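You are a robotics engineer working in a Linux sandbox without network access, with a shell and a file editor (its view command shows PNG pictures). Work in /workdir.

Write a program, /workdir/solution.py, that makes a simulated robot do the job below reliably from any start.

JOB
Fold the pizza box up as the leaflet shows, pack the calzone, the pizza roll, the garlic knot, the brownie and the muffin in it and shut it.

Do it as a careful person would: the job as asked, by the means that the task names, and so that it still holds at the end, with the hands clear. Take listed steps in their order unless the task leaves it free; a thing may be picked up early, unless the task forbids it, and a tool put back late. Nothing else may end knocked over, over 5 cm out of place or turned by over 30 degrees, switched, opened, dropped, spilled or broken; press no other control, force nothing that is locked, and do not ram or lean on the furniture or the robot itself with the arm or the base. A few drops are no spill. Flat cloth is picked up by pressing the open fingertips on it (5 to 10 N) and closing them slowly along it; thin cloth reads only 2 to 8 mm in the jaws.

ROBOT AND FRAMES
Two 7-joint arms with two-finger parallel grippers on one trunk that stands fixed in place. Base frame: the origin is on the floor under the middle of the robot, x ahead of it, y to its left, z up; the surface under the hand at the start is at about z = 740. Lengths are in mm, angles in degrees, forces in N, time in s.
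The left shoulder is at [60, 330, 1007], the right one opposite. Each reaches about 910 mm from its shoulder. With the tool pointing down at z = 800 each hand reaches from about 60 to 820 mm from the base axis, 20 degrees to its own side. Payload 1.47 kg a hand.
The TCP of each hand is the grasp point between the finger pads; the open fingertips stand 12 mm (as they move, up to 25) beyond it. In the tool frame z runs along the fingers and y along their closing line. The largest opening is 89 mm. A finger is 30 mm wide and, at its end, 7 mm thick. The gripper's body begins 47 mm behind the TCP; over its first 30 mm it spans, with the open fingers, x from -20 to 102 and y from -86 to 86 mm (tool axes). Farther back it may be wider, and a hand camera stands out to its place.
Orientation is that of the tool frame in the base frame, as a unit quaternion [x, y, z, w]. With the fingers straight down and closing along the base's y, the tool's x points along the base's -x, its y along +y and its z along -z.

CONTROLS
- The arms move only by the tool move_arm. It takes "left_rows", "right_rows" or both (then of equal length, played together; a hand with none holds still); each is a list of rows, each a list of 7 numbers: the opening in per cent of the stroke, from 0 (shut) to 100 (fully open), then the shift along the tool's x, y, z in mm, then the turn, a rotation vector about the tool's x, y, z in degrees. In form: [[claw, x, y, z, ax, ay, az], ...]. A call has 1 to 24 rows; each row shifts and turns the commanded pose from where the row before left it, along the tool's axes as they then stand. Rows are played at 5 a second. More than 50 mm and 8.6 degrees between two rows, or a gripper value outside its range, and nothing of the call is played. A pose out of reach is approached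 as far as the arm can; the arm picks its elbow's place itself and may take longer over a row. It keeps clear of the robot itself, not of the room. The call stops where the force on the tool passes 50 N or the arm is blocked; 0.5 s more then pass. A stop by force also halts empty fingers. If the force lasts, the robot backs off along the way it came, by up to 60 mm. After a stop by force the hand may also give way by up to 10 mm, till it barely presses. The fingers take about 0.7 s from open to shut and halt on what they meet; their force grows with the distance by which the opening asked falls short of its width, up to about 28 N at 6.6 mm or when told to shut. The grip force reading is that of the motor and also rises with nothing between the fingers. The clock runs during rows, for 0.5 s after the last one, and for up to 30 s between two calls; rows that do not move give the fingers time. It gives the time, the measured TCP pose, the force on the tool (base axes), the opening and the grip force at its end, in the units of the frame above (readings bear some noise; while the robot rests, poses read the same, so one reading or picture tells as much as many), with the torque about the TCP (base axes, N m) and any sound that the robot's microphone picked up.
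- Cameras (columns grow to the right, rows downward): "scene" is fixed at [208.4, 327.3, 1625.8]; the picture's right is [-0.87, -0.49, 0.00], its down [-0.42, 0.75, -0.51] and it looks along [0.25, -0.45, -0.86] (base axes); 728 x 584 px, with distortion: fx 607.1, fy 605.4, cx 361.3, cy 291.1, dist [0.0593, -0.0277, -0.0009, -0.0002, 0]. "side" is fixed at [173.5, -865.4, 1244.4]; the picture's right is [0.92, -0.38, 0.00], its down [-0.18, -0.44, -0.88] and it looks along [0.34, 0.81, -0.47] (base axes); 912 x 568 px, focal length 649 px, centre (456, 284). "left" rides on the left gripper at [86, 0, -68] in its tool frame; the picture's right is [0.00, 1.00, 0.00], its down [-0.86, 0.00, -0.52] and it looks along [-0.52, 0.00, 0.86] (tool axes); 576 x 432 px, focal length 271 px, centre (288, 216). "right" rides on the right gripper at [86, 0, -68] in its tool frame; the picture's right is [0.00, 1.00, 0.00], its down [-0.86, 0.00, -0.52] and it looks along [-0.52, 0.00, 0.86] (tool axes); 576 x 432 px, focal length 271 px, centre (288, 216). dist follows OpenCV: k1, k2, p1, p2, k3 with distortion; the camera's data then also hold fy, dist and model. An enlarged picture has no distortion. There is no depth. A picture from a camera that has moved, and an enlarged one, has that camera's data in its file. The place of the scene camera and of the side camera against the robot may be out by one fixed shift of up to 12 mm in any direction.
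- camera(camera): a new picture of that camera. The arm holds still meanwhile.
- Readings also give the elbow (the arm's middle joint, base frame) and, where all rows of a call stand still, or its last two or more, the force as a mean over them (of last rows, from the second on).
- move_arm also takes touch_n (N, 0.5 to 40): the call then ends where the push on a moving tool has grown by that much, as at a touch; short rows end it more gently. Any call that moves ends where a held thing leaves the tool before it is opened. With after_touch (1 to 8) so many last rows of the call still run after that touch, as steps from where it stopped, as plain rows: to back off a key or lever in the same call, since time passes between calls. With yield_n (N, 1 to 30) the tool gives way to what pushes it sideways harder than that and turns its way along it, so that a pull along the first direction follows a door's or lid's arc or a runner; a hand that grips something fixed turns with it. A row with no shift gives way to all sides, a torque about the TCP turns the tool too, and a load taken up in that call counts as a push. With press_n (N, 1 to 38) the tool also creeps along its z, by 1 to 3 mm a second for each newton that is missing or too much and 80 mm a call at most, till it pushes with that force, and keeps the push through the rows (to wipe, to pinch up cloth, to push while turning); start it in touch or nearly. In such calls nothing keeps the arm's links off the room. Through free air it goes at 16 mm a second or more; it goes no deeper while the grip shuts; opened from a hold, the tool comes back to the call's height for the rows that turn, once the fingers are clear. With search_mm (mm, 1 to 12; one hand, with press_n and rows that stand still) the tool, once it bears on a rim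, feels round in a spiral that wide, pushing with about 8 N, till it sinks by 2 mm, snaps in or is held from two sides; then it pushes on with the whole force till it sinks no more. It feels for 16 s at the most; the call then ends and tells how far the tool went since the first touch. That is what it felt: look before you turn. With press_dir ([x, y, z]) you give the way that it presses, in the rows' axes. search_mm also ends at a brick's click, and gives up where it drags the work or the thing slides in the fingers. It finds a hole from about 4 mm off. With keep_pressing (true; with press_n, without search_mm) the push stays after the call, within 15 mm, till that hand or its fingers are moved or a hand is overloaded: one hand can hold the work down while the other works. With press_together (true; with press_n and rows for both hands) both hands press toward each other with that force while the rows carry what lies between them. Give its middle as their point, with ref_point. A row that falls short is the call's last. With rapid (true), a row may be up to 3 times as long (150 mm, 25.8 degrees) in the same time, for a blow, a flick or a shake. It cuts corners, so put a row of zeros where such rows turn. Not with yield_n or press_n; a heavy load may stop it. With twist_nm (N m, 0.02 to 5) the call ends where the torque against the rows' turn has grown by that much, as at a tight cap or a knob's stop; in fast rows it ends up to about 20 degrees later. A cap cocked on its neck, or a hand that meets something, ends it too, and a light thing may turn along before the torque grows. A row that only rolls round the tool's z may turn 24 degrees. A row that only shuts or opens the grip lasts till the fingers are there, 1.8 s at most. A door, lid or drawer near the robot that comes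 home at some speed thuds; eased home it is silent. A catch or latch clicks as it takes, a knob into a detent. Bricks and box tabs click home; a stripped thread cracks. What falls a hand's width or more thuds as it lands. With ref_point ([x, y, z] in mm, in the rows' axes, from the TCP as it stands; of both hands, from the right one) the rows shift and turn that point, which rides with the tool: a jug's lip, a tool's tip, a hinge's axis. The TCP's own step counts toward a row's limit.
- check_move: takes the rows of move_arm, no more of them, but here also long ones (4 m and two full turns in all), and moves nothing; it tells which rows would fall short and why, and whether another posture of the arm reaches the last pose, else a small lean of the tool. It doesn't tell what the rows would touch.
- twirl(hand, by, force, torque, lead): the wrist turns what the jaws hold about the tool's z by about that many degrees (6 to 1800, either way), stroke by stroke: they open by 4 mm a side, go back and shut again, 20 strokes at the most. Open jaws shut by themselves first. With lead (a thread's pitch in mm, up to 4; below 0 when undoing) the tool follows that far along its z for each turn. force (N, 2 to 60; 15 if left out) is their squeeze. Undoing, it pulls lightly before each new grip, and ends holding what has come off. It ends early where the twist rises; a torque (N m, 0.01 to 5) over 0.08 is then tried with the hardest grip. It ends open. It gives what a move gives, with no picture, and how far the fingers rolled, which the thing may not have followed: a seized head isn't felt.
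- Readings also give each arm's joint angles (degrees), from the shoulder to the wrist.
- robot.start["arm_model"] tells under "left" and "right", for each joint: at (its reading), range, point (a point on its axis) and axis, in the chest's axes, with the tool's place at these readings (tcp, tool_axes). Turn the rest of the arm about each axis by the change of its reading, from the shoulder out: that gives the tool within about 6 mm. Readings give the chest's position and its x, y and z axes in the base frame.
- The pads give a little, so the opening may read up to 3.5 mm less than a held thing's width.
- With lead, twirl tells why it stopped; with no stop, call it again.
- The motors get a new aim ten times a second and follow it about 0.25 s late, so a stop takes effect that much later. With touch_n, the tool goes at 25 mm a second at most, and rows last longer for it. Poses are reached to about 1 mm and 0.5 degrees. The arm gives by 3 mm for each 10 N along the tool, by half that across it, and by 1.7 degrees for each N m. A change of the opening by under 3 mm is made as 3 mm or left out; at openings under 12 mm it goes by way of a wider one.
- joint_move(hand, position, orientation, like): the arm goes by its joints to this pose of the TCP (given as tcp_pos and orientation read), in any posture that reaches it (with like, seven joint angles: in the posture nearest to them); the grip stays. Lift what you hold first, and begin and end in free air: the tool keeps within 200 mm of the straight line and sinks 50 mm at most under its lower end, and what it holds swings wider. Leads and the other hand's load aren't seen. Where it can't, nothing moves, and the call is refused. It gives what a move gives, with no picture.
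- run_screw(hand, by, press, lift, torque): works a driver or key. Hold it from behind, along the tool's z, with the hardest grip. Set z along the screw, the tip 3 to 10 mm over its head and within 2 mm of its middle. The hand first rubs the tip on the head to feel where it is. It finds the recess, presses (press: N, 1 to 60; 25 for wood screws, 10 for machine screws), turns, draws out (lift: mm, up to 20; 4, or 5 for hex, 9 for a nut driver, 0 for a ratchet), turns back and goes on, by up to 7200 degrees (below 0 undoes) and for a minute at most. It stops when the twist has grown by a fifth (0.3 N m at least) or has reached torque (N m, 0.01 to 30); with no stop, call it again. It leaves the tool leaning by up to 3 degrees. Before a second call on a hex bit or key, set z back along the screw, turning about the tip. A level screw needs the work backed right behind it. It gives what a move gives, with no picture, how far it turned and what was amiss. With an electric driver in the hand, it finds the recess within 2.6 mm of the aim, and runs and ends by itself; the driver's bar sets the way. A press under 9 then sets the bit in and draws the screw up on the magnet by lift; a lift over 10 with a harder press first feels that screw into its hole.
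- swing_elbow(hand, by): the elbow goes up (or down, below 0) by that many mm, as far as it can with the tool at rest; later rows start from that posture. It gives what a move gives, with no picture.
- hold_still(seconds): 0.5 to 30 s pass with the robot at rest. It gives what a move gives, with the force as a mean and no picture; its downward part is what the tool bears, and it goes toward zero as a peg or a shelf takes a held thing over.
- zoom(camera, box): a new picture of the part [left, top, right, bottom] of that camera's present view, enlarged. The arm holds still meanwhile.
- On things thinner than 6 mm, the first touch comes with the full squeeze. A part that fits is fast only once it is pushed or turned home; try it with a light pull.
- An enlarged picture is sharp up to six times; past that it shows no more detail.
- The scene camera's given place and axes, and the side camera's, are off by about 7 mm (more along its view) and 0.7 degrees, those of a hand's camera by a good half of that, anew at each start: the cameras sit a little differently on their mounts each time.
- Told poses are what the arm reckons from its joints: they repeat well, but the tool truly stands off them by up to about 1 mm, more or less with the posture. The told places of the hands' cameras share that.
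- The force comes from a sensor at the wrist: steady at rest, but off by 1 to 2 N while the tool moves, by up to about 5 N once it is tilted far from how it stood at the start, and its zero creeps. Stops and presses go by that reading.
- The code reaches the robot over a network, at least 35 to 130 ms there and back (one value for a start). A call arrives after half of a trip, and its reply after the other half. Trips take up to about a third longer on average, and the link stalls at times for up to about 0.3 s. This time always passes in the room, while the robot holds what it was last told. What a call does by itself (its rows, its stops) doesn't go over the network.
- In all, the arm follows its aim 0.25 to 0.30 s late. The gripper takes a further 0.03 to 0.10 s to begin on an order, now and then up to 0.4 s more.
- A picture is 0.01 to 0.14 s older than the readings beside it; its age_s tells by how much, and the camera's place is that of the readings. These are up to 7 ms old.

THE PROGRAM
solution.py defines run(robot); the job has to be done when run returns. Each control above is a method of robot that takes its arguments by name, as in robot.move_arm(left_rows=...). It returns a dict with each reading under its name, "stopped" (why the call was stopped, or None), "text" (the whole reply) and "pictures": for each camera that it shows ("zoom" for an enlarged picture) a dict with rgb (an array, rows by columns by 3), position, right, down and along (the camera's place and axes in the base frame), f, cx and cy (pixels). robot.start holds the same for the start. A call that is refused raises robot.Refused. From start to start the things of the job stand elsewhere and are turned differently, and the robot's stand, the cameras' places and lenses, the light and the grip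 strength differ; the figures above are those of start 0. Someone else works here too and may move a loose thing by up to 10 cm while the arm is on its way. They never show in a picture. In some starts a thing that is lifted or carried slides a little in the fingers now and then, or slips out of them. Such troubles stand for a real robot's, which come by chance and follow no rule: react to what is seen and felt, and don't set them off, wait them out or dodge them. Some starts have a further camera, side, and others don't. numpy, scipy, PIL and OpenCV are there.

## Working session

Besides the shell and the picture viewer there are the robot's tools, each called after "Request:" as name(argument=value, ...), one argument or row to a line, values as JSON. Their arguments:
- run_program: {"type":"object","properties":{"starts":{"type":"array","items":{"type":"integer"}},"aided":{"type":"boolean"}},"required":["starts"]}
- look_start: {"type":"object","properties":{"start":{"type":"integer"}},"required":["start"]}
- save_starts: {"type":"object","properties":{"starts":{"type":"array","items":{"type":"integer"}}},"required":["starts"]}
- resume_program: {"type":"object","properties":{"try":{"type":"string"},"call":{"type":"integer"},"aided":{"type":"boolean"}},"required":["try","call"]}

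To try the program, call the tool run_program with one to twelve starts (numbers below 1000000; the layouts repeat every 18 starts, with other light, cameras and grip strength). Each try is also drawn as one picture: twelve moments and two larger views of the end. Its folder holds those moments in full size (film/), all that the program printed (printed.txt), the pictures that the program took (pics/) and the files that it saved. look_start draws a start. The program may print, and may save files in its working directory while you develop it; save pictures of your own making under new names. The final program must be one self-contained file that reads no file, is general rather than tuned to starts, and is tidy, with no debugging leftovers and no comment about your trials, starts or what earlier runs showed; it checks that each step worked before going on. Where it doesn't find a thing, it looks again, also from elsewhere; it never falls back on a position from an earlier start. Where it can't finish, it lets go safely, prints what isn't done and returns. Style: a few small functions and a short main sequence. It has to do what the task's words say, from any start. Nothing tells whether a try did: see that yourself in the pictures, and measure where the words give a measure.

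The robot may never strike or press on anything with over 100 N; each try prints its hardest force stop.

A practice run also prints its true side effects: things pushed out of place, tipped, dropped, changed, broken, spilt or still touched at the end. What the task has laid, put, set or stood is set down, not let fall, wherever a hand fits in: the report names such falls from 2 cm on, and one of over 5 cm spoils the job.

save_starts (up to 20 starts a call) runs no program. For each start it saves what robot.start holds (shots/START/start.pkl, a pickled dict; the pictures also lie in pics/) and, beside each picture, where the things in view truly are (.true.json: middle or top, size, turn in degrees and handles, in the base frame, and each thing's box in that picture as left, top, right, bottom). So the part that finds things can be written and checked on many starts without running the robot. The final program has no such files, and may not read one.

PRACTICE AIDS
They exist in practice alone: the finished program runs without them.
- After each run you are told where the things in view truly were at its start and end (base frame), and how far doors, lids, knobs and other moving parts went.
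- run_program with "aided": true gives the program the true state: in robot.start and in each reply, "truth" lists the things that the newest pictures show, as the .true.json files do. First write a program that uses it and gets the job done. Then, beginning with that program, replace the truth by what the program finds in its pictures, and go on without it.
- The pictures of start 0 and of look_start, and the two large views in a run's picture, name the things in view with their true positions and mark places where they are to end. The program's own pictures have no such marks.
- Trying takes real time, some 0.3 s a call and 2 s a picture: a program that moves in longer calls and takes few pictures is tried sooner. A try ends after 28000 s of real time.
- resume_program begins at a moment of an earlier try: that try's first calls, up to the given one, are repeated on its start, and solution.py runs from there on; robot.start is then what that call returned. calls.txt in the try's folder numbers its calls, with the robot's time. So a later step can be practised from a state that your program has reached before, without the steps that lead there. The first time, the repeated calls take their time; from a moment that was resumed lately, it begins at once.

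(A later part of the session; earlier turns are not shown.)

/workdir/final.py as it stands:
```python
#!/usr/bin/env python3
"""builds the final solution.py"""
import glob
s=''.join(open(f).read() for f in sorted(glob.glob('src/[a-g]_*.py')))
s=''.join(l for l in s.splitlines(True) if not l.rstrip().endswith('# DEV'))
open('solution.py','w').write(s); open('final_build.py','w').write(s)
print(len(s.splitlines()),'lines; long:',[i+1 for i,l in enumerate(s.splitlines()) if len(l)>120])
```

Request:
resume_program(
  try="088_start193",
  call=179,
  aided=true,
)

```text
start 193: the program ran to its end; ended at 533 s after 104 calls; force stops 0; side effects: none; picture: runs/089_start193/film.png
truly, at the start (base frame, mm): pizza box middle [430.0, -129.0, 741.0], turned -161.0 degrees; calzone middle [334.0, 202.0, 764.0], turned -93.0 degrees; pizza box inside top [431.0, -131.0, 743.0], turned -161.0 degrees; pizza roll middle [436.0, 199.0, 763.0], turned -93.0 degrees; garlic knot middle [538.0, 193.0, 763.0], turned -93.0 degrees; brownie middle [381.0, 130.0, 763.0], turned -93.0 degrees; muffin middle [483.0, 124.0, 766.0], turned -93.0 degrees; bread board middle [434.0, 163.0, 746.0], turned -93.0 degrees; pizza box back wall middle [467.0, -239.0, 741.0], turned to -0.0 degrees (shut 90.0, open 0.0); pizza box left side middle [535.0, -94.0, 741.0], turned to 0.0 degrees (shut 90.0, open 0.0); pizza box right side middle [325.0, -164.0, 741.0], turned to 0.0 degrees (shut 90.0, open 0.0); pizza box front wall middle [393.0, -19.0, 741.0], turned to -0.0 degrees (shut 90.0, open 0.0); pizza box left back ear middle [571.0, -203.0, 741.0], turned to 0.0 degrees (shut 90.0, open 0.0); pizza box right back ear middle [362.0, -273.0, 741.0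], turned to 0.0 degrees (shut 90.0, open 0.0); pizza box wall top middle [385.0, 4.0, 741.0], turned to 0.0 degrees (shut 90.0, open 0.0); dishtowel middle [677.0, 156.0, 768.0], its own corners [[634.0, 176.0, 741.0], [664.0, 237.0, 766.0], [632.0, 220.0, 768.0], [717.0, 38.0, 754.0]], 16% lying open
truly, at the end (base frame, mm): pizza box middle [440.0, -105.0, 741.0], turned -164.0 degrees; calzone middle [439.0, -105.0, 755.0], turned -164.0 degrees; pizza box inside top [441.0, -107.0, 743.0], turned -164.0 degrees; pizza roll middle [418.0, -163.0, 754.0], turned -93.0 degrees; garlic knot middle [490.0, -141.0, 754.0], turned -90.0 degrees; brownie middle [468.0, -53.0, 754.0], turned -75.0 degrees; muffin middle [389.0, -72.0, 757.0], turned -90.0 degrees; pizza box lid flap middle [520.0, -383.0, 861.0], turned to 65.3 degrees (shut 90.0, open 0.0); pizza box lid middle [499.0, -309.0, 801.0], turned to 6.0 degrees (shut 90.0, open 0.0); pizza box wall top middle [416.0, -18.0, 785.0], turned to 77.5 degrees (shut 90.0, open 0.0); pizza box right side middle [354.0, -130.0, 763.0], turned to 88.5 degrees (shut 90.0, open 0.0); pizza box right lid wing middle [408.0, -330.0, 815.0], turned to 60.1 degrees (shut 90.0, open 0.0); pizza box left lid wing middle [587.0, -280.0, 815.0], turned to 60.2 degrees (shut 90.0, open 0.0); pizza box inner wall middle [417.0, -22.0, 765.0], turned to 101.3 degrees (shut 90.0, open 0.0); pizza box front wall middle [415.0, -15.0, 763.0], turned to 89.5 degrees (shut 90.0, open 0.0); pizza box right back ear middle [403.0, -214.0, 764.0], turned to 80.8 degrees (shut 90.0, open 0.0)
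truly, parts that move: pizza box back wall turns from 90 (shut) to 0 (open) degrees: -0 at the start, -0.3 to 22.7 on the way, 22.7 at the end; pizza box left side turns from 90 (shut) to 0 (open) degrees: 0 at the start, 0 to 133.7 on the way, 88.5 at the end; pizza box right side turns from 90 (shut) to 0 (open) degrees: 0 at the start, 0 to 136.7 on the way, 88.5 at the end; pizza box front wall turns from 90 (shut) to 0 (open) degrees: -0 at the start, -0.3 to 91.7 on the way, 89.5 at the end; pizza box left back ear turns from 90 (shut) to 0 (open) degrees: 0 at the start, 0 to 158.2 on the way, 80.9 at the end; pizza box right back ear turns from 90 (shut) to 0 (open) degrees: 0 at the start, -3.3 to 158 on the way, 80.8 at the end; pizza box wall top turns from 90 (shut) to 0 (open) degrees: 0 at the start, 0 to 80.8 on the way, 77.5 at the end; pizza box right lid wing turns from 90 (shut) to 0 (open) degrees: 0 at the start, 0 to 104.3 on the way, 60.1 at the end
== end call 283 t 531.5
```

```bash
cd /workdir && grep -v "rejump\|find \[" runs/089_start193/log.txt | sed 's/  */ /g' | cut -c1-130 | head -60; ./final.py; rm -rf src_090; cp -r src src_090; cp solution.py final_090.py
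```

```text
state 179 [440.0, -105.0, 16.0]
== pack call 179 t 335.4
 foods 182 
 foods 185 zone 0.88 [2. 0.] -2 | roll 0.84 [1. 0.] | knot 0.72 [-2. -2.] | wnie 0.81 [1. 2.] -2 | ffin 0.84 [0. 1.]
 foods 187 zone 0.77 [-1. 0.] -2
 floor 12 12.117249154453248 [0.4 0.1 1.3]
 holds 27.5 [3.7, 3.3, 3.1]
 carried 27.5 3.3 [ 0.1 -0.3 -0.3]
 holds 27.5 [3.9, 3.5, 3.2]
 foods 201 zone 0.83 [-1. 1.] -1
 foods 204 roll 0.83 [1. 0.] | knot 0.67 [-3. -2.] | wnie 0.82 [1. 1.] -2 | ffin 0.81 [0. 1.]
 foods 206 roll 0.36 [0. 4.]
 floor 12 12.30338218714769 [-0.3 0.5 1.2]
 holds 39.4 [1.8, 1.0, 1.9]
 carried 39.4 1.6 [ 0.1 0.4 -0.2]
 holds 39.4 [1.1, 1.4, 2.0]
 foods 220 zone 0.84 [-2. 2.] -1 | roll 0.78 [0. 2.]
 foods 223 knot 0.68 [-4. -4.] | wnie 0.81 [1. 1.] -2 | ffin 0.82 [0. 1.]
 foods 225 knot 0.54 [0. 1.]
 floor 12 12.34261555806097 [0.1 0.3 1.2]
 holds 40.5 [2.5, 2.2, 2.4]
 carried 40.5 2.8 [0.1 0. 0.1]
 holds 40.5 [2.6, 2.7, 2.0]
 foods 239 zone 0.82 [-1. 1.] -1 | roll 0.77 [1. 1.] | knot 0.65 [-1. 0.]
 foods 242 wnie 0.81 [1. 2.] -2 | ffin 0.83 [0. 1.]
 foods 244 wnie 0.61 [ 1. -5.] 3
 floor 12 12.281848928974114 [0.1 0.6 1. ]
 holds 36.4 [2.6, 2.1, 1.9]
 carried 36.0 1.6 [ 0.1 0.3 -0.3]
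 holds 36.4 [2.0, 1.7, 2.0]
 foods 257 zone 0.85 [-2. 2.] -1 | roll 0.78 [1. 2.] | knot 0.68 [-1. 1.] | wnie 0.76 [-2. -1.] 0
 foods 260 ffin 0.84 [0. 1.]
 foods 262 ffin 0.31 [ 57. -20.]
 foods 265 ffin 0.86 [1. 0.]
 foods 267 ffin 0.77 [1. 2.]
 floor 12 12.583765501691119 [ 0.4 -0.1 1. ]
STOPPED stopped in row 2 (left hand): the held thing left the tool; the commanded pose is now the measured one
 holds 40.8 [2.0, 2.1, 2.2]
 carried 40.5 1.6 [ 0.2 0. -0.1]
 holds 40.5 [1.0, 1.7, 1.8]
 foods 282 zone 0.81 [-2. 2.] -1 | roll 0.73 [1. 2.] | knot 0.57 [-1. 2.] | wnie 0.69 [-2. -1.] 0 | ffin 0.78 [1. 0.]
 after ([440.0, -105.0, 741.0], -164.0, 0) lf=65 lid=6 wt=78 rs=88 rfe=90 rlw=60 llw=60 iw=101 fw=90
 bw~23 lid 6
== end call 283 t 531.5
1058 lines; long: []
```

Request:
run_program(
  starts=[204,205,206,207,208,209,210,211,212,213,214,215],
)

```text
start 204: the program ran to its end; ended at 651 s after 328 calls; force stops 0; side effects: none; picture: runs/090_start204/film.png
truly, at the start (base frame, mm): pizza box middle [459.0, -137.0, 741.0], turned 174.0 degrees; calzone middle [334.0, 194.0, 764.0], turned -93.0 degrees; pizza box inside top [459.0, -139.0, 743.0], turned 174.0 degrees; pizza roll middle [436.0, 191.0, 763.0], turned -93.0 degrees; garlic knot middle [538.0, 186.0, 763.0], turned -93.0 degrees; brownie middle [381.0, 122.0, 763.0], turned -93.0 degrees; muffin middle [483.0, 117.0, 766.0], turned -93.0 degrees; pizza box right side middle [349.0, -126.0, 741.0], turned to 0.0 degrees (shut 90.0, open 0.0); bread board middle [434.0, 155.0, 746.0], turned -93.0 degrees; pizza box right front ear middle [361.0, -8.0, 741.0], turned to -0.0 degrees (shut 90.0, open 0.0); pizza box front wall middle [471.0, -22.0, 741.0], turned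 to -0.0 degrees (shut 90.0, open 0.0); pizza box wall top middle [473.0, 3.0, 741.0], turned to 0.0 degrees (shut 90.0, open 0.0); pizza box right back ear middle [337.0, -240.0, 741.0], turned to 0.0 degrees (shut 90.0, open 0.0); pizza box inner wall middle [476.0, 27.0, 741.0], turned to 0.0 degrees (shut 90.0, open 0.0); pizza box back wall middle [447.0, -252.0, 741.0], turned to -0.0 degrees (shut 90.0, open 0.0); pizza box left side middle [569.0, -148.0, 741.0], turned to 0.0 degrees (shut 90.0, open 0.0)
truly, at the end (base frame, mm): pizza box middle [412.0, -76.0, 741.0], turned 174.0 degrees; calzone middle [411.0, -73.0, 755.0], turned 174.0 degrees; pizza box inside top [412.0, -78.0, 743.0], turned 174.0 degrees; pizza roll middle [369.0, -121.0, 754.0], turned -113.0 degrees; garlic knot middle [445.0, -129.0, 754.0], turned -111.0 degrees; brownie middle [455.0, -35.0, 754.0], turned -96.0 degrees; muffin middle [378.0, -27.0, 757.0], turned -107.0 degrees; pizza box wall top middle [422.0, 14.0, 785.0], turned to 75.9 degrees (shut 90.0, open 0.0); pizza box lid middle [412.0, -81.0, 782.0], turned to 91.2 degrees (shut 90.0, open 0.0); pizza box left back ear middle [467.0, -174.0, 763.0], turned to 89.9 degrees (shut 90.0, open 0.0); pizza box left lid wing middle [497.0, -88.0, 765.0], turned to 87.4 degrees (shut 90.0, open 0.0); pizza box left side middle [501.0, -86.0, 763.0], turned to 89.1 degrees (shut 90.0, open 0.0); pizza box inner wall middle [422.0, 10.0, 765.0], turned to 102.9 degrees (shut 90.0, open 0.0); pizza box lid flap middle [421.0, 3.0, 763.0], turned to 103.4 degrees (shut 90.0, open 0.0); pizza box front wall middle [423.0, 17.0, 763.0], turned to 89.5 degrees (shut 90.0, open 0.0); pizza box right front ear middle [360.0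, 21.0, 763.0], turned to 89.6 degrees (shut 90.0, open 0.0)
truly, parts that move: pizza box right side turns from 90 (shut) to 0 (open) degrees: 0 at the start, 0 to 136.3 on the way, 88.5 at the end; pizza box right front ear turns from 90 (shut) to 0 (open) degrees: -0 at the start, -2.6 to 158.7 on the way, 89.6 at the end; pizza box front wall turns from 90 (shut) to 0 (open) degrees: -0 at the start, -0.3 to 90.7 on the way, 89.5 at the end; pizza box wall top turns from 90 (shut) to 0 (open) degrees: 0 at the start, 0 to 81.2 on the way, 75.9 at the end; pizza box right back ear turns from 90 (shut) to 0 (open) degrees: 0 at the start, -2.7 to 162.5 on the way, 89.5 at the end; pizza box inner wall turns from 90 (shut) to 0 (open) degrees: 0 at the start, -3.2 to 128.4 on the way, 102.9 at the end; pizza box back wall turns from 90 (shut) to 0 (open) degrees: -0 at the start, -1 to 89.9 on the way, 89.9 at the end; pizza box left side turns from 90 (shut) to 0 (open) degrees: 0 at the start, 0 to 136 on the way, 89.1 at the end
Done: the box is folded, packed and shut.

start 205: the program ran to its end; ended at 663 s after 328 calls; force stops 0; side effects: none; picture: runs/090_start205/film.png
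truly, at the start (base frame, mm): pizza box middle [450.0, -160.0, 741.0], turned 170.0 degrees; calzone middle [325.0, 204.0, 764.0], turned -87.0 degrees; pizza box inside top [450.0, -161.0, 743.0], turned 170.0 degrees; pizza roll middle [427.0, 213.0, 763.0], turned -87.0 degrees; garlic knot middle [529.0, 218.0, 763.0], turned -87.0 degrees; brownie middle [379.0, 138.0, 763.0], turned -87.0 degrees; muffin middle [481.0, 144.0, 766.0], turned -87.0 degrees; bread board middle [429.0, 177.0, 746.0], turned -87.0 degrees; pizza box right front ear middle [361.0, -25.0, 741.0], turned to -0.0 degrees (shut 90.0, open 0.0); pizza box right side middle [341.0, -141.0, 741.0], turned to 0.0 degrees (shut 90.0, open 0.0); pizza box front wall middle [470.0, -46.0, 741.0], turned to -0.0 degrees (shut 90.0, open 0.0); pizza box wall top middle [474.0, -21.0, 741.0], turned to 0.0 degrees (shut 90.0, open 0.0); pizza box inner wall middle [478.0, 3.0, 741.0], turned to 0.0 degrees (shut 90.0, open 0.0); pizza box right back ear middle [322.0, -254.0, 741.0], turned to 0.0 degrees (shut 90.0, open 0.0); pizza box left front ear middle [579.0, -62.0, 741.0], turned to -0.0 degrees (shut 90.0, open 0.0); pizza box back wall middle [430.0, -274.0, 741.0], turned to -0.0 degrees (shut 90.0, open 0.0)
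truly, at the end (base frame, mm): pizza box middle [406.0, -75.0, 741.0], turned 174.0 degrees; calzone middle [404.0, -73.0, 755.0], turned 174.0 degrees; pizza box inside top [406.0, -77.0, 743.0], turned 174.0 degrees; pizza roll middle [363.0, -122.0, 754.0], turned -106.0 degrees; garlic knot middle [441.0, -127.0, 754.0], turned -110.0 degrees; brownie middle [452.0, -33.0, 754.0], turned -96.0 degrees; muffin middle [373.0, -24.0, 757.0], turned -107.0 degrees; pizza box wall top middle [416.0, 15.0, 785.0], turned to 75.6 degrees (shut 90.0, open 0.0); pizza box lid middle [406.0, -80.0, 783.0], turned to 90.6 degrees (shut 90.0, open 0.0); pizza box left back ear middle [462.0, -172.0, 763.0], turned to 90.0 degrees (shut 90.0, open 0.0); pizza box left lid wing middle [491.0, -86.0, 766.0], turned to 87.3 degrees (shut 90.0, open 0.0); pizza box left side middle [495.0, -84.0, 763.0], turned to 89.1 degrees (shut 90.0, open 0.0); pizza box lid flap middle [414.0, 4.0, 764.0], turned to 103.4 degrees (shut 90.0, open 0.0); pizza box inner wall middle [415.0, 12.0, 765.0], turned to 103.2 degrees (shut 90.0, open 0.0); pizza box front wall middle [416.0, 19.0, 763.0], turned to 89.5 degrees (shut 90.0, open 0.0); pizza box left front ear middle [477.0, 9.0, 763.0], turned to 89.6 degrees (shut 90.0, open 0.0)
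truly, parts that move: pizza box right front ear turns from 90 (shut) to 0 (open) degrees: -0 at the start, -4.1 to 156.4 on the way, 89.6 at the end; pizza box right side turns from 90 (shut) to 0 (open) degrees: 0 at the start, 0 to 137.4 on the way, 88.4 at the end; pizza box front wall turns from 90 (shut) to 0 (open) degrees: -0 at the start, -0.3 to 90.7 on the way, 89.5 at the end; pizza box wall top turns from 90 (shut) to 0 (open) degrees: 0 at the start, 0 to 81.5 on the way, 75.6 at the end; pizza box inner wall turns from 90 (shut) to 0 (open) degrees: 0 at the start, -3.6 to 132.2 on the way, 103.2 at the end; pizza box right back ear turns from 90 (shut) to 0 (open) degrees: 0 at the start, -4.3 to 157 on the way, 89.7 at the end; pizza box left front ear turns from 90 (shut) to 0 (open) degrees: -0 at the start, -2 to 161.3 on the way, 89.6 at the end; pizza box back wall turns from 90 (shut) to 0 (open) degrees: -0 at the start, -0.1 to 90.3 on the way, 90.3 at the end
Done: the box is folded, packed and shut.

start 206: the program ran to its end; ended at 657 s after 329 calls; force stops 0; side effects: none; picture: runs/090_start206/film.png
truly, at the start (base frame, mm): pizza box middle [516.0, -141.0, 741.0], turned 166.0 degrees; calzone middle [330.0, 195.0, 764.0], turned -92.0 degrees; pizza box inside top [516.0, -142.0, 743.0], turned 166.0 degrees; pizza roll middle [432.0, 194.0, 763.0], turned -92.0 degrees; garlic knot middle [534.0, 190.0, 763.0], turned -92.0 degrees; brownie middle [378.0, 124.0, 763.0], turned -92.0 degrees; muffin middle [480.0, 120.0, 766.0], turned -92.0 degrees; pizza box right side middle [409.0, -115.0, 741.0], turned to 0.0 degrees (shut 90.0, open 0.0); pizza box right back ear middle [381.0, -226.0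, 741.0], turned to 0.0 degrees (shut 90.0, open 0.0); pizza box back wall middle [489.0, -253.0, 741.0], turned to -0.0 degrees (shut 90.0, open 0.0); pizza box right front ear middle [437.0, 0.0, 741.0], turned to -0.0 degrees (shut 90.0, open 0.0); pizza box front wall middle [544.0, -28.0, 741.0], turned to -0.0 degrees (shut 90.0, open 0.0); pizza box wall top middle [549.0, -4.0, 741.0], turned to 0.0 degrees (shut 90.0, open 0.0); dishtowel middle [677.0, 156.0, 768.0], its own corners [[634.0, 176.0, 741.0], [664.0, 237.0, 766.0], [632.0, 220.0, 768.0], [717.0, 38.0, 754.0]], 16% lying open; pizza box left side middle [624.0, -167.0, 741.0], turned to 0.0 degrees (shut 90.0, open 0.0); pizza box inner wall middle [555.0, 20.0, 741.0], turned to 0.0 degrees (shut 90.0, open 0.0)
truly, at the end (base frame, mm): pizza box middle [412.0, -79.0, 741.0], turned 170.0 degrees; calzone middle [414.0, -76.0, 755.0], turned 169.0 degrees; pizza box inside top [412.0, -80.0, 743.0], turned 170.0 degrees; pizza roll middle [360.0, -122.0, 754.0], turned -116.0 degrees; garlic knot middle [441.0, -138.0, 754.0], turned -115.0 degrees; brownie middle [460.0, -41.0, 754.0], turned -100.0 degrees; muffin middle [383.0, -28.0, 757.0], turned -115.0 degrees; pizza box wall top middle [427.0, 11.0, 785.0], turned to 75.7 degrees (shut 90.0, open 0.0); pizza box lid middle [411.0, -83.0, 781.0], turned to 91.4 degrees (shut 90.0, open 0.0); pizza box left lid wing middle [495.0, -95.0, 765.0], turned to 87.4 degrees (shut 90.0, open 0.0); pizza box left side middle [500.0, -94.0, 763.0], turned to 89.2 degrees (shut 90.0, open 0.0); pizza box left back ear middle [461.0, -179.0, 763.0], turned to 90.0 degrees (shut 90.0, open 0.0); pizza box inner wall middle [426.0, 7.0, 765.0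], turned to 103.0 degrees (shut 90.0, open 0.0); pizza box lid flap middle [425.0, 0.0, 762.0], turned to 103.4 degrees (shut 90.0, open 0.0); pizza box front wall middle [428.0, 14.0, 763.0], turned to 89.5 degrees (shut 90.0, open 0.0); pizza box right front ear middle [366.0, 21.0, 763.0], turned to 89.6 degrees (shut 90.0, open 0.0)
truly, parts that move: pizza box right side turns from 90 (shut) to 0 (open) degrees: 0 at the start, 0 to 137 on the way, 89.2 at the end; pizza box right back ear turns from 90 (shut) to 0 (open) degrees: 0 at the start, -3.7 to 164 on the way, 89.5 at the end; pizza box back wall turns from 90 (shut) to 0 (open) degrees: -0 at the start, -0.1 to 90.6 on the way, 89.1 at the end; pizza box right front ear turns from 90 (shut) to 0 (open) degrees: -0 at the start, -3.6 to 157.4 on the way, 89.6 at the end; pizza box front wall turns from 90 (shut) to 0 (open) degrees: -0 at the start, -0.3 to 90.7 on the way, 89.5 at the end; pizza box wall top turns from 90 (shut) to 0 (open) degrees: 0 at the start, 0 to 81.4 on the way, 75.7 at the end; pizza box left side turns from 90 (shut) to 0 (open) degrees: 0 at the start, 0 to 135.4 on the way, 89.2 at the end; pizza box inner wall turns from 90 (shut) to 0 (open) degrees: 0 at the start, -3.8 to 132 on the way, 103 at the end
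Done: the box is folded, packed and shut.

start 207: the program ran to its end; ended at 660 s after 329 calls; force stops 0; side effects: none; picture: runs/090_start207/film.png
truly, at the start (base frame, mm): pizza box middle [476.0, -153.0, 741.0], turned 150.0 degrees; calzone middle [341.0, 186.0, 764.0], turned -85.0 degrees; pizza box inside top [475.0, -155.0, 743.0], turned 150.0 degrees; pizza roll middle [442.0, 198.0, 763.0], turned -85.0 degrees; garlic knot middle [543.0, 207.0, 763.0], turned -85.0 degrees; brownie middle [397.0, 122.0, 763.0], turned -85.0 degrees; muffin middle [499.0, 131.0, 766.0], turned -85.0 degrees; pizza box left side middle [572.0, -209.0, 741.0], turned to 0.0 degrees (shut 90.0, open 0.0); pizza box leaflet middle [757.0, -195.0, 873.0], turned -100.0 degrees; pizza box left front ear middle [631.0, -108.0, 741.0], turned to -0.0 degrees (shut 90.0, open 0.0); pizza box front wall middle [535.0, -53.0, 741.0], turned to -0.0 degrees (shut 90.0, open 0.0); pizza box left back ear middle [513.0, -308.0, 741.0], turned to 0.0 degrees (shut 90.0, open 0.0); pizza box wall top middle [548.0, -32.0, 741.0], turned to 0.0 degrees (shut 90.0, open 0.0); pizza box back wall middle [418.0, -253.0, 741.0], turned to -0.0 degrees (shut 90.0, open 0.0); pizza box inner wall middle [560.0, -11.0, 741.0], turned to 0.0 degrees (shut 90.0, open 0.0); pizza box right side middle [381.0, -97.0, 741.0], turned to 0.0 degrees (shut 90.0, open 0.0)
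truly, at the end (base frame, mm): pizza box middle [412.0, -75.0, 741.0], turned 174.0 degrees; calzone middle [410.0, -72.0, 755.0], turned 173.0 degrees; pizza box inside top [411.0, -77.0, 743.0], turned 174.0 degrees; pizza roll middle [367.0, -122.0, 754.0], turned -105.0 degrees; garlic knot middle [446.0, -129.0, 754.0], turned -109.0 degrees; brownie middle [454.0, -34.0, 754.0], turned -96.0 degrees; muffin middle [375.0, -25.0, 757.0], turned -107.0 degrees; pizza box wall top middle [422.0, 15.0, 785.0], turned to 75.8 degrees (shut 90.0, open 0.0); pizza box lid middle [411.0, -80.0, 782.0], turned to 91.2 degrees (shut 90.0, open 0.0); pizza box left back ear middle [466.0, -173.0, 763.0], turned to 90.0 degrees (shut 90.0, open 0.0); pizza box left lid wing middle [496.0, -87.0, 765.0], turned to 87.4 degrees (shut 90.0, open 0.0); pizza box left side middle [500.0, -85.0, 763.0], turned to 89.1 degrees (shut 90.0, open 0.0); pizza box inner wall middle [421.0, 11.0, 765.0], turned to 103.0 degrees (shut 90.0, open 0.0); pizza box lid flap middle [420.0, 4.0, 762.0], turned to 103.4 degrees (shut 90.0, open 0.0); pizza box front wall middle [422.0, 18.0, 763.0], turned to 89.5 degrees (shut 90.0, open 0.0); pizza box left front ear middle [483.0, 8.0, 763.0], turned to 89.6 degrees (shut 90.0, open 0.0)
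truly, parts that move: pizza box left side turns from 90 (shut) to 0 (open) degrees: 0 at the start, 0 to 136.8 on the way, 89.1 at the end; pizza box left front ear turns from 90 (shut) to 0 (open) degrees: -0 at the start, -5 to 156.5 on the way, 89.6 at the end; pizza box front wall turns from 90 (shut) to 0 (open) degrees: -0 at the start, -0.3 to 90.7 on the way, 89.5 at the end; pizza box left back ear turns from 90 (shut) to 0 (open) degrees: 0 at the start, -5 to 160.4 on the way, 90 at the end; pizza box wall top turns from 90 (shut) to 0 (open) degrees: 0 at the start, 0 to 81.4 on the way, 75.8 at the end; pizza box back wall turns from 90 (shut) to 0 (open) degrees: -0 at the start, -0.7 to 90.6 on the way, 89.7 at the end; pizza box inner wall turns from 90 (shut) to 0 (open) degrees: 0 at the start, -3.6 to 132.7 on the way, 103 at the end; pizza box right side turns from 90 (shut) to 0 (open) degrees: 0 at the start, 0 to 136.9 on the way, 88.5 at the end
Done: the box is folded, packed and shut.

start 208: the program ran to its end; ended at 658 s after 312 calls; force stops 0; side effects: none; picture: runs/090_start208/film.png
truly, at the start (base frame, mm): pizza box middle [467.0, -144.0, 741.0], turned 170.0 degrees; calzone middle [344.0, 189.0, 764.0], turned -90.0 degrees; pizza box inside top [466.0, -146.0, 743.0], turned 170.0 degrees; pizza roll middle [446.0, 191.0, 763.0], turned -90.0 degrees; garlic knot middle [548.0, 191.0, 763.0], turned -90.0 degrees; brownie middle [394.0, 120.0, 763.0], turned -90.0 degrees; muffin middle [496.0, 119.0, 766.0], turned -90.0 degrees; pizza box back wall middle [446.0, -258.0, 741.0], turned to -0.0 degrees (shut 90.0, open 0.0); pizza box left side middle [575.0, -164.0, 741.0], turned to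 0.0 degrees (shut 90.0, open 0.0); pizza box left back ear middle [555.0, -277.0, 741.0], turned to 0.0 degrees (shut 90.0, open 0.0); pizza box leaflet middle [717.0, -192.0, 873.0], turned -88.0 degrees; dishtowel middle [677.0, 156.0, 768.0], its own corners [[634.0, 176.0, 741.0], [664.0, 237.0, 766.0], [632.0, 220.0, 768.0], [717.0, 38.0, 754.0]], 16% lying open; pizza box right side middle [358.0, -124.0, 741.0], turned to 0.0 degrees (shut 90.0, open 0.0); pizza box right back ear middle [337.0, -237.0, 741.0], turned to 0.0 degrees (shut 90.0, open 0.0); pizza box front wall middle [487.0, -30.0, 741.0], turned to -0.0 degrees (shut 90.0, open 0.0); pizza box lid middle [426.0, -367.0, 741.0], turned to 0.0 degrees (shut 90.0, open 0.0)
truly, at the end (base frame, mm): pizza box middle [413.0, -76.0, 741.0], turned 174.0 degrees; calzone middle [416.0, -76.0, 755.0], turned 174.0 degrees; pizza box inside top [413.0, -78.0, 743.0], turned 174.0 degrees; pizza roll middle [373.0, -124.0, 754.0], turned -111.0 degrees; garlic knot middle [450.0, -129.0, 754.0], turned -111.0 degrees; brownie middle [381.0, -28.0, 754.0], turned -96.0 degrees; muffin middle [458.0, -35.0, 757.0], turned -110.0 degrees; pizza box wall top middle [422.0, 15.0, 785.0], turned to 75.6 degrees (shut 90.0, open 0.0); pizza box left back ear middle [469.0, -173.0, 763.0], turned to 90.0 degrees (shut 90.0, open 0.0); pizza box lid middle [413.0, -81.0, 781.0], turned to 91.5 degrees (shut 90.0, open 0.0); pizza box left lid wing middle [498.0, -87.0, 765.0], turned to 87.4 degrees (shut 90.0, open 0.0); pizza box left side middle [502.0, -85.0, 763.0], turned to 89.2 degrees (shut 90.0, open 0.0); pizza box inner wall middle [422.0, 11.0, 765.0], turned to 103.1 degrees (shut 90.0, open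 0.0); pizza box lid flap middle [421.0, 3.0, 762.0], turned to 103.3 degrees (shut 90.0, open 0.0); pizza box front wall middle [423.0, 18.0, 763.0], turned to 89.5 degrees (shut 90.0, open 0.0); pizza box right front ear middle [360.0, 20.0, 763.0], turned to 89.6 degrees (shut 90.0, open 0.0)
truly, parts that move: pizza box back wall turns from 90 (shut) to 0 (open) degrees: -0 at the start, -0.1 to 90 on the way, 90 at the end; pizza box left side turns from 90 (shut) to 0 (open) degrees: 0 at the start, 0 to 136 on the way, 89.2 at the end; pizza box left back ear turns from 90 (shut) to 0 (open) degrees: 0 at the start, -3.4 to 158.1 on the way, 90 at the end; pizza box right side turns from 90 (shut) to 0 (open) degrees: 0 at the start, 0 to 137 on the way, 88.4 at the end; pizza box right back ear turns from 90 (shut) to 0 (open) degrees: 0 at the start, -3.8 to 156 on the way, 89.6 at the end; pizza box front wall turns from 90 (shut) to 0 (open) degrees: -0 at the start, -0.3 to 90.7 on the way, 89.5 at the end; pizza box lid turns from 90 (shut) to 0 (open) degrees: 0 at the start, -0.1 to 91.5 on the way, 91.5 at the end; pizza box lid flap turns from 90 (shut) to 0 (open) degrees: 0 at the start, -0.3 to 172 on the way, 103.3 at the end
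Done: the box is folded, packed and shut.

start 209: the program ran to its end; ended at 649 s after 327 calls; force stops 0; side effects: none; picture: runs/090_start209/film.png
truly, at the start (base frame, mm): pizza box middle [474.0, -133.0, 741.0], turned 159.0 degrees; calzone middle [303.0, 183.0, 764.0], turned -71.0 degrees; pizza box inside top [473.0, -134.0, 743.0], turned 159.0 degrees; pizza roll middle [398.0, 219.0, 763.0], turned -71.0 degrees; garlic knot middle [495.0, 252.0, 763.0], turned -71.0 degrees; brownie middle [373.0, 134.0, 763.0], turned -71.0 degrees; muffin middle [470.0, 167.0, 766.0], turned -71.0 degrees; bread board middle [410.0, 185.0, 746.0], turned -71.0 degrees; pizza box right side middle [371.0, -93.0, 741.0], turned to 0.0 degrees (shut 90.0, open 0.0); pizza box right front ear middle [413.0, 17.0, 741.0], turned to -0.0 degrees (shut 90.0, open 0.0); pizza box front wall middle [515.0, -25.0, 741.0], turned to -0.0 degrees (shut 90.0, open 0.0); pizza box right back ear middle [330.0, -201.0, 741.0], turned to 0.0 degrees (shut 90.0, open 0.0); pizza box wall top middle [524.0, -1.0, 741.0], turned to 0.0 degrees (shut 90.0, open 0.0); pizza box inner wall middle [533.0, 22.0, 741.0], turned to 0.0 degrees (shut 90.0, open 0.0); pizza box back wall middle [433.0, -241.0, 741.0], turned to -0.0 degrees (shut 90.0, open 0.0); dishtowel middle [677.0, 156.0, 768.0], its own corners [[634.0, 176.0, 741.0], [664.0, 237.0, 766.0], [632.0, 220.0, 768.0], [717.0, 38.0, 754.0]], 16% lying open
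truly, at the end (base frame, mm): pizza box middle [407.0, -73.0, 741.0], turned 174.0 degrees; calzone middle [405.0, -68.0, 755.0], turned 175.0 degrees; pizza box inside top [407.0, -75.0, 743.0], turned 174.0 degrees; pizza roll middle [360.0, -120.0, 754.0], turned -91.0 degrees; garlic knot middle [438.0, -126.0, 754.0], turned -92.0 degrees; brownie middle [448.0, -33.0, 754.0], turned -96.0 degrees; muffin middle [370.0, -19.0, 757.0], turned -91.0 degrees; pizza box wall top middle [416.0, 17.0, 785.0], turned to 76.0 degrees (shut 90.0, open 0.0); pizza box lid middle [406.0, -78.0, 782.0], turned to 90.9 degrees (shut 90.0, open 0.0); pizza box left back ear middle [462.0, -170.0, 763.0], turned to 89.9 degrees (shut 90.0, open 0.0); pizza box left lid wing middle [491.0, -84.0, 766.0], turned to 87.4 degrees (shut 90.0, open 0.0); pizza box left side middle [496.0, -83.0, 763.0], turned to 89.2 degrees (shut 90.0, open 0.0); pizza box inner wall middle [416.0, 14.0, 765.0], turned to 102.7 degrees (shut 90.0, open 0.0); pizza box lid flap middle [415.0, 6.0, 763.0], turned to 103.4 degrees (shut 90.0, open 0.0); pizza box front wall middle [417.0, 21.0, 763.0], turned to 89.5 degrees (shut 90.0, open 0.0); pizza box left front ear middle [478.0, 11.0, 763.0], turned to 89.6 degrees (shut 90.0, open 0.0)
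truly, parts that move: pizza box right side turns from 90 (shut) to 0 (open) degrees: 0 at the start, 0 to 136.9 on the way, 88.4 at the end; pizza box right front ear turns from 90 (shut) to 0 (open) degrees: -0 at the start, -3.5 to 157.5 on the way, 89.6 at the end; pizza box front wall turns from 90 (shut) to 0 (open) degrees: -0 at the start, -0.3 to 90.7 on the way, 89.5 at the end; pizza box right back ear turns from 90 (shut) to 0 (open) degrees: 0 at the start, -3.7 to 158.5 on the way, 89.6 at the end; pizza box wall top turns from 90 (shut) to 0 (open) degrees: 0 at the start, 0 to 81.3 on the way, 76 at the end; pizza box inner wall turns from 90 (shut) to 0 (open) degrees: 0 at the start, -4.5 to 127.2 on the way, 102.7 at the end; pizza box back wall turns from 90 (shut) to 0 (open) degrees: -0 at the start, -0.2 to 90 on the way, 90 at the end; pizza box lid flap turns from 90 (shut) to 0 (open) degrees: 0 at the start, 0 to 172 on the way, 103.4 at the end
Done: the box is folded, packed and shut.

start 210: the program ran to its end; ended at 623 s after 306 calls; force stops 0; side effects: none; picture: runs/090_start210/film.png
truly, at the start (base frame, mm): pizza box middle [486.0, -98.0, 741.0], turned 175.0 degrees; calzone middle [319.0, 189.0, 764.0], turned -85.0 degrees; pizza box inside top [486.0, -99.0, 743.0], turned 175.0 degrees; pizza roll middle [420.0, 201.0, 763.0], turned -85.0 degrees; garlic knot middle [522.0, 209.0, 763.0], turned -85.0 degrees; brownie middle [375.0, 125.0, 763.0], turned -85.0 degrees; muffin middle [477.0, 133.0, 766.0], turned -85.0 degrees; pizza box right side middle [376.0, -87.0, 741.0], turned to 0.0 degrees (shut 90.0, open 0.0); pizza box right front ear middle [387.0, 30.0, 741.0], turned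 to -0.0 degrees (shut 90.0, open 0.0); pizza box front wall middle [497.0, 18.0, 741.0], turned to -0.0 degrees (shut 90.0, open 0.0); pizza box wall top middle [499.0, 42.0, 741.0], turned to 0.0 degrees (shut 90.0, open 0.0); pizza box inner wall middle [501.0, 67.0, 741.0], turned to 0.0 degrees (shut 90.0, open 0.0); pizza box right back ear middle [365.0, -202.0, 741.0], turned to 0.0 degrees (shut 90.0, open 0.0); bread board middle [423.0, 165.0, 746.0], turned -85.0 degrees; pizza box back wall middle [475.0, -213.0, 741.0], turned to -0.0 degrees (shut 90.0, open 0.0); pizza box left side middle [596.0, -108.0, 741.0], turned to 0.0 degrees (shut 90.0, open 0.0)
truly, at the end (base frame, mm): pizza box middle [413.0, -75.0, 741.0], turned 174.0 degrees; calzone middle [411.0, -72.0, 755.0], turned 175.0 degrees; pizza box inside top [413.0, -77.0, 743.0], turned 174.0 degrees; pizza roll middle [366.0, -121.0, 754.0], turned -105.0 degrees; garlic knot middle [445.0, -128.0, 754.0], turned -110.0 degrees; brownie middle [454.0, -33.0, 754.0], turned -97.0 degrees; muffin middle [380.0, -25.0, 757.0], turned -107.0 degrees; pizza box wall top middle [422.0, 15.0, 785.0], turned to 75.3 degrees (shut 90.0, open 0.0); pizza box lid middle [412.0, -80.0, 781.0], turned to 91.6 degrees (shut 90.0, open 0.0); pizza box left back ear middle [468.0, -172.0, 763.0], turned to 89.9 degrees (shut 90.0, open 0.0); pizza box left lid wing middle [497.0, -86.0, 765.0], turned to 87.4 degrees (shut 90.0, open 0.0); pizza box left side middle [502.0, -84.0, 763.0], turned to 89.2 degrees (shut 90.0, open 0.0); pizza box inner wall middle [422.0, 12.0, 765.0], turned to 103.4 degrees (shut 90.0, open 0.0); pizza box lid flap middle [421.0, 4.0, 761.0], turned to 103.4 degrees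 (shut 90.0, open 0.0); pizza box front wall middle [423.0, 19.0, 763.0], turned to 89.5 degrees (shut 90.0, open 0.0); pizza box left front ear middle [484.0, 9.0, 763.0], turned to 89.6 degrees (shut 90.0, open 0.0)
truly, parts that move: pizza box right side turns from 90 (shut) to 0 (open) degrees: 0 at the start, 0 to 136.9 on the way, 88.4 at the end; pizza box right front ear turns from 90 (shut) to 0 (open) degrees: -0 at the start, -3.4 to 158.6 on the way, 89.6 at the end; pizza box front wall turns from 90 (shut) to 0 (open) degrees: -0 at the start, -0.3 to 90.7 on the way, 89.5 at the end; pizza box wall top turns from 90 (shut) to 0 (open) degrees: 0 at the start, 0 to 81.4 on the way, 75.3 at the end; pizza box inner wall turns from 90 (shut) to 0 (open) degrees: 0 at the start, -4.4 to 127.1 on the way, 103.4 at the end; pizza box right back ear turns from 90 (shut) to 0 (open) degrees: 0 at the start, -3.5 to 158 on the way, 89.5 at the end; pizza box back wall turns from 90 (shut) to 0 (open) degrees: -0 at the start, -0.3 to 90.6 on the way, 89.1 at the end; pizza box left side turns from 90 (shut) to 0 (open) degrees: 0 at the start, 0 to 136.1 on the way, 89.2 at the end
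Done: the box is folded, packed and shut.

start 211: the program ran to its end; ended at 612 s after 306 calls; force stops 0; side effects: none; picture: runs/090_start211/film.png
truly, at the start (base frame, mm): pizza box middle [430.0, -129.0, 741.0], turned -161.0 degrees; calzone middle [334.0, 202.0, 764.0], turned -93.0 degrees; pizza box inside top [430.0, -131.0, 743.0], turned -161.0 degrees; pizza roll middle [436.0, 199.0, 763.0], turned -93.0 degrees; garlic knot middle [538.0, 193.0, 763.0], turned -93.0 degrees; brownie middle [381.0, 130.0, 763.0], turned -93.0 degrees; muffin middle [483.0, 124.0, 766.0], turned -93.0 degrees; bread board middle [434.0, 163.0, 746.0], turned -93.0 degrees; pizza box left side middle [535.0, -94.0, 741.0], turned to 0.0 degrees (shut 90.0, open 0.0); pizza box front wall middle [393.0, -19.0, 741.0], turned to -0.0 degrees (shut 90.0, open 0.0); pizza box back wall middle [467.0, -239.0, 741.0], turned to -0.0 degrees (shut 90.0, open 0.0); pizza box right side middle [325.0, -164.0, 741.0], turned to 0.0 degrees (shut 90.0, open 0.0); pizza box wall top middle [385.0, 4.0, 741.0], turned to 0.0 degrees (shut 90.0, open 0.0); pizza box inner wall middle [377.0, 27.0, 741.0], turned to 0.0 degrees (shut 90.0, open 0.0); pizza box left back ear middle [571.0, -203.0, 741.0], turned to 0.0 degrees (shut 90.0, open 0.0); pizza box left front ear middle [497.0, 18.0, 741.0], turned to -0.0 degrees (shut 90.0, open 0.0)
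truly, at the end (base frame, mm): pizza box middle [414.0, -73.0, 741.0], turned 176.0 degrees; calzone middle [412.0, -72.0, 755.0], turned 176.0 degrees; pizza box inside top [414.0, -75.0, 743.0], turned 176.0 degrees; pizza roll middle [369.0, -120.0, 754.0], turned -112.0 degrees; garlic knot middle [448.0, -126.0, 754.0], turned -109.0 degrees; brownie middle [375.0, -25.0, 754.0], turned -94.0 degrees; muffin middle [455.0, -30.0, 757.0], turned -112.0 degrees; pizza box wall top middle [421.0, 17.0, 785.0], turned to 75.1 degrees (shut 90.0, open 0.0); pizza box lid middle [414.0, -78.0, 782.0], turned to 91.0 degrees (shut 90.0, open 0.0); pizza box left back ear middle [472.0, -169.0, 763.0], turned to 90.0 degrees (shut 90.0, open 0.0); pizza box left lid wing middle [499.0, -82.0, 766.0], turned to 87.4 degrees (shut 90.0, open 0.0); pizza box left side middle [503.0, -80.0, 763.0], turned to 89.1 degrees (shut 90.0, open 0.0); pizza box inner wall middle [420.0, 14.0, 765.0], turned to 103.6 degrees (shut 90.0, open 0.0); pizza box lid flap middle [420.0, 6.0, 764.0], turned to 103.4 degrees (shut 90.0, open 0.0); pizza box front wall middle [421.0, 21.0, 763.0], turned to 89.6 degrees (shut 90.0, open 0.0); pizza box right front ear middle [359.0, 22.0, 763.0], turned to 89.6 degrees (shut 90.0, open 0.0)
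truly, parts that move: pizza box left side turns from 90 (shut) to 0 (open) degrees: 0 at the start, 0 to 135.4 on the way, 89.1 at the end; pizza box front wall turns from 90 (shut) to 0 (open) degrees: -0 at the start, -0.3 to 90.6 on the way, 89.6 at the end; pizza box back wall turns from 90 (shut) to 0 (open) degrees: -0 at the start, -0.1 to 85.2 on the way, 85.2 at the end; pizza box right side turns from 90 (shut) to 0 (open) degrees: 0 at the start, 0 to 136.7 on the way, 88.3 at the end; pizza box wall top turns from 90 (shut) to 0 (open) degrees: 0 at the start, 0 to 81.6 on the way, 75.1 at the end; pizza box inner wall turns from 90 (shut) to 0 (open) degrees: 0 at the start, -4 to 127.8 on the way, 103.6 at the end; pizza box left back ear turns from 90 (shut) to 0 (open) degrees: 0 at the start, -2.1 to 156.9 on the way, 90 at the end; pizza box left front ear turns from 90 (shut) to 0 (open) degrees: -0 at the start, -2.2 to 159.5 on the way, 89.6 at the end
Done: the box is folded, packed and shut.

start 212: the program ran to its end; ended at 614 s after 304 calls; force stops 0; side effects: none; picture: runs/090_start212/film.png
truly, at the start (base frame, mm): pizza box middle [438.0, -112.0, 741.0], turned 158.0 degrees; calzone middle [317.0, 218.0, 764.0], turned -94.0 degrees; pizza box inside top [437.0, -114.0, 743.0], turned 158.0 degrees; pizza roll middle [419.0, 215.0, 763.0], turned -94.0 degrees; garlic knot middle [520.0, 209.0, 763.0], turned -94.0 degrees; brownie middle [363.0, 147.0, 763.0], turned -94.0 degrees; muffin middle [465.0, 140.0, 766.0], turned -94.0 degrees; pizza box right side middle [336.0, -71.0, 741.0], turned to 0.0 degrees (shut 90.0, open 0.0); bread board middle [416.0, 179.0, 746.0], turned -94.0 degrees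; pizza box right back ear middle [292.0, -177.0, 741.0], turned to 0.0 degrees (shut 90.0, open 0.0); pizza box back wall middle [394.0, -219.0, 741.0], turned to -0.0 degrees (shut 90.0, open 0.0); pizza box right front ear middle [380.0, 39.0, 741.0], turned to -0.0 degrees (shut 90.0, open 0.0); pizza box front wall middle [482.0, -5.0, 741.0], turned to -0.0 degrees (shut 90.0, open 0.0); pizza box wall top middle [491.0, 18.0, 741.0], turned to 0.0 degrees (shut 90.0, open 0.0); pizza box left side middle [541.0, -154.0, 741.0], turned to 0.0 degrees (shut 90.0, open 0.0); pizza box inner wall middle [500.0, 41.0, 741.0], turned to 0.0 degrees (shut 90.0, open 0.0)
truly, at the end (base frame, mm): pizza box middle [416.0, -74.0, 741.0], turned 176.0 degrees; calzone middle [413.0, -75.0, 755.0], turned 176.0 degrees; pizza box inside top [416.0, -76.0, 743.0], turned 176.0 degrees; pizza roll middle [371.0, -124.0, 754.0], turned -113.0 degrees; garlic knot middle [450.0, -127.0, 754.0], turned -110.0 degrees; brownie middle [377.0, -30.0, 754.0], turned -94.0 degrees; muffin middle [456.0, -32.0, 757.0], turned -112.0 degrees; pizza box wall top middle [422.0, 17.0, 785.0], turned to 75.4 degrees (shut 90.0, open 0.0); pizza box lid middle [415.0, -79.0, 782.0], turned to 90.9 degrees (shut 90.0, open 0.0); pizza box left back ear middle [474.0, -169.0, 763.0], turned to 90.0 degrees (shut 90.0, open 0.0); pizza box left lid wing middle [501.0, -82.0, 766.0], turned to 87.4 degrees (shut 90.0, open 0.0); pizza box left side middle [505.0, -80.0, 763.0], turned to 89.1 degrees (shut 90.0, open 0.0); pizza box inner wall middle [422.0, 13.0, 765.0], turned to 103.3 degrees (shut 90.0, open 0.0); pizza box lid flap middle [421.0, 5.0, 763.0], turned to 103.4 degrees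 (shut 90.0, open 0.0); pizza box front wall middle [422.0, 20.0, 763.0], turned to 89.5 degrees (shut 90.0, open 0.0); pizza box right front ear middle [360.0, 21.0, 763.0], turned to 89.6 degrees (shut 90.0, open 0.0)
truly, parts that move: pizza box right side turns from 90 (shut) to 0 (open) degrees: 0 at the start, 0 to 136.7 on the way, 88.4 at the end; pizza box right back ear turns from 90 (shut) to 0 (open) degrees: 0 at the start, -3.3 to 157.8 on the way, 89.4 at the end; pizza box back wall turns from 90 (shut) to 0 (open) degrees: -0 at the start, -0.3 to 88.3 on the way, 88.3 at the end; pizza box right front ear turns from 90 (shut) to 0 (open) degrees: -0 at the start, -3.2 to 159.5 on the way, 89.6 at the end; pizza box front wall turns from 90 (shut) to 0 (open) degrees: -0 at the start, -0.3 to 90.7 on the way, 89.5 at the end; pizza box wall top turns from 90 (shut) to 0 (open) degrees: 0 at the start, 0 to 80.7 on the way, 75.4 at the end; pizza box left side turns from 90 (shut) to 0 (open) degrees: 0 at the start, 0 to 135.6 on the way, 89.1 at the end; pizza box inner wall turns from 90 (shut) to 0 (open) degrees: 0 at the start, -5.1 to 127.5 on the way, 103.3 at the end
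Done: the box is folded, packed and shut.

start 213: the program ran to its end; ended at 657 s after 334 calls; force stops 0; side effects: none; picture: runs/090_start213/film.png
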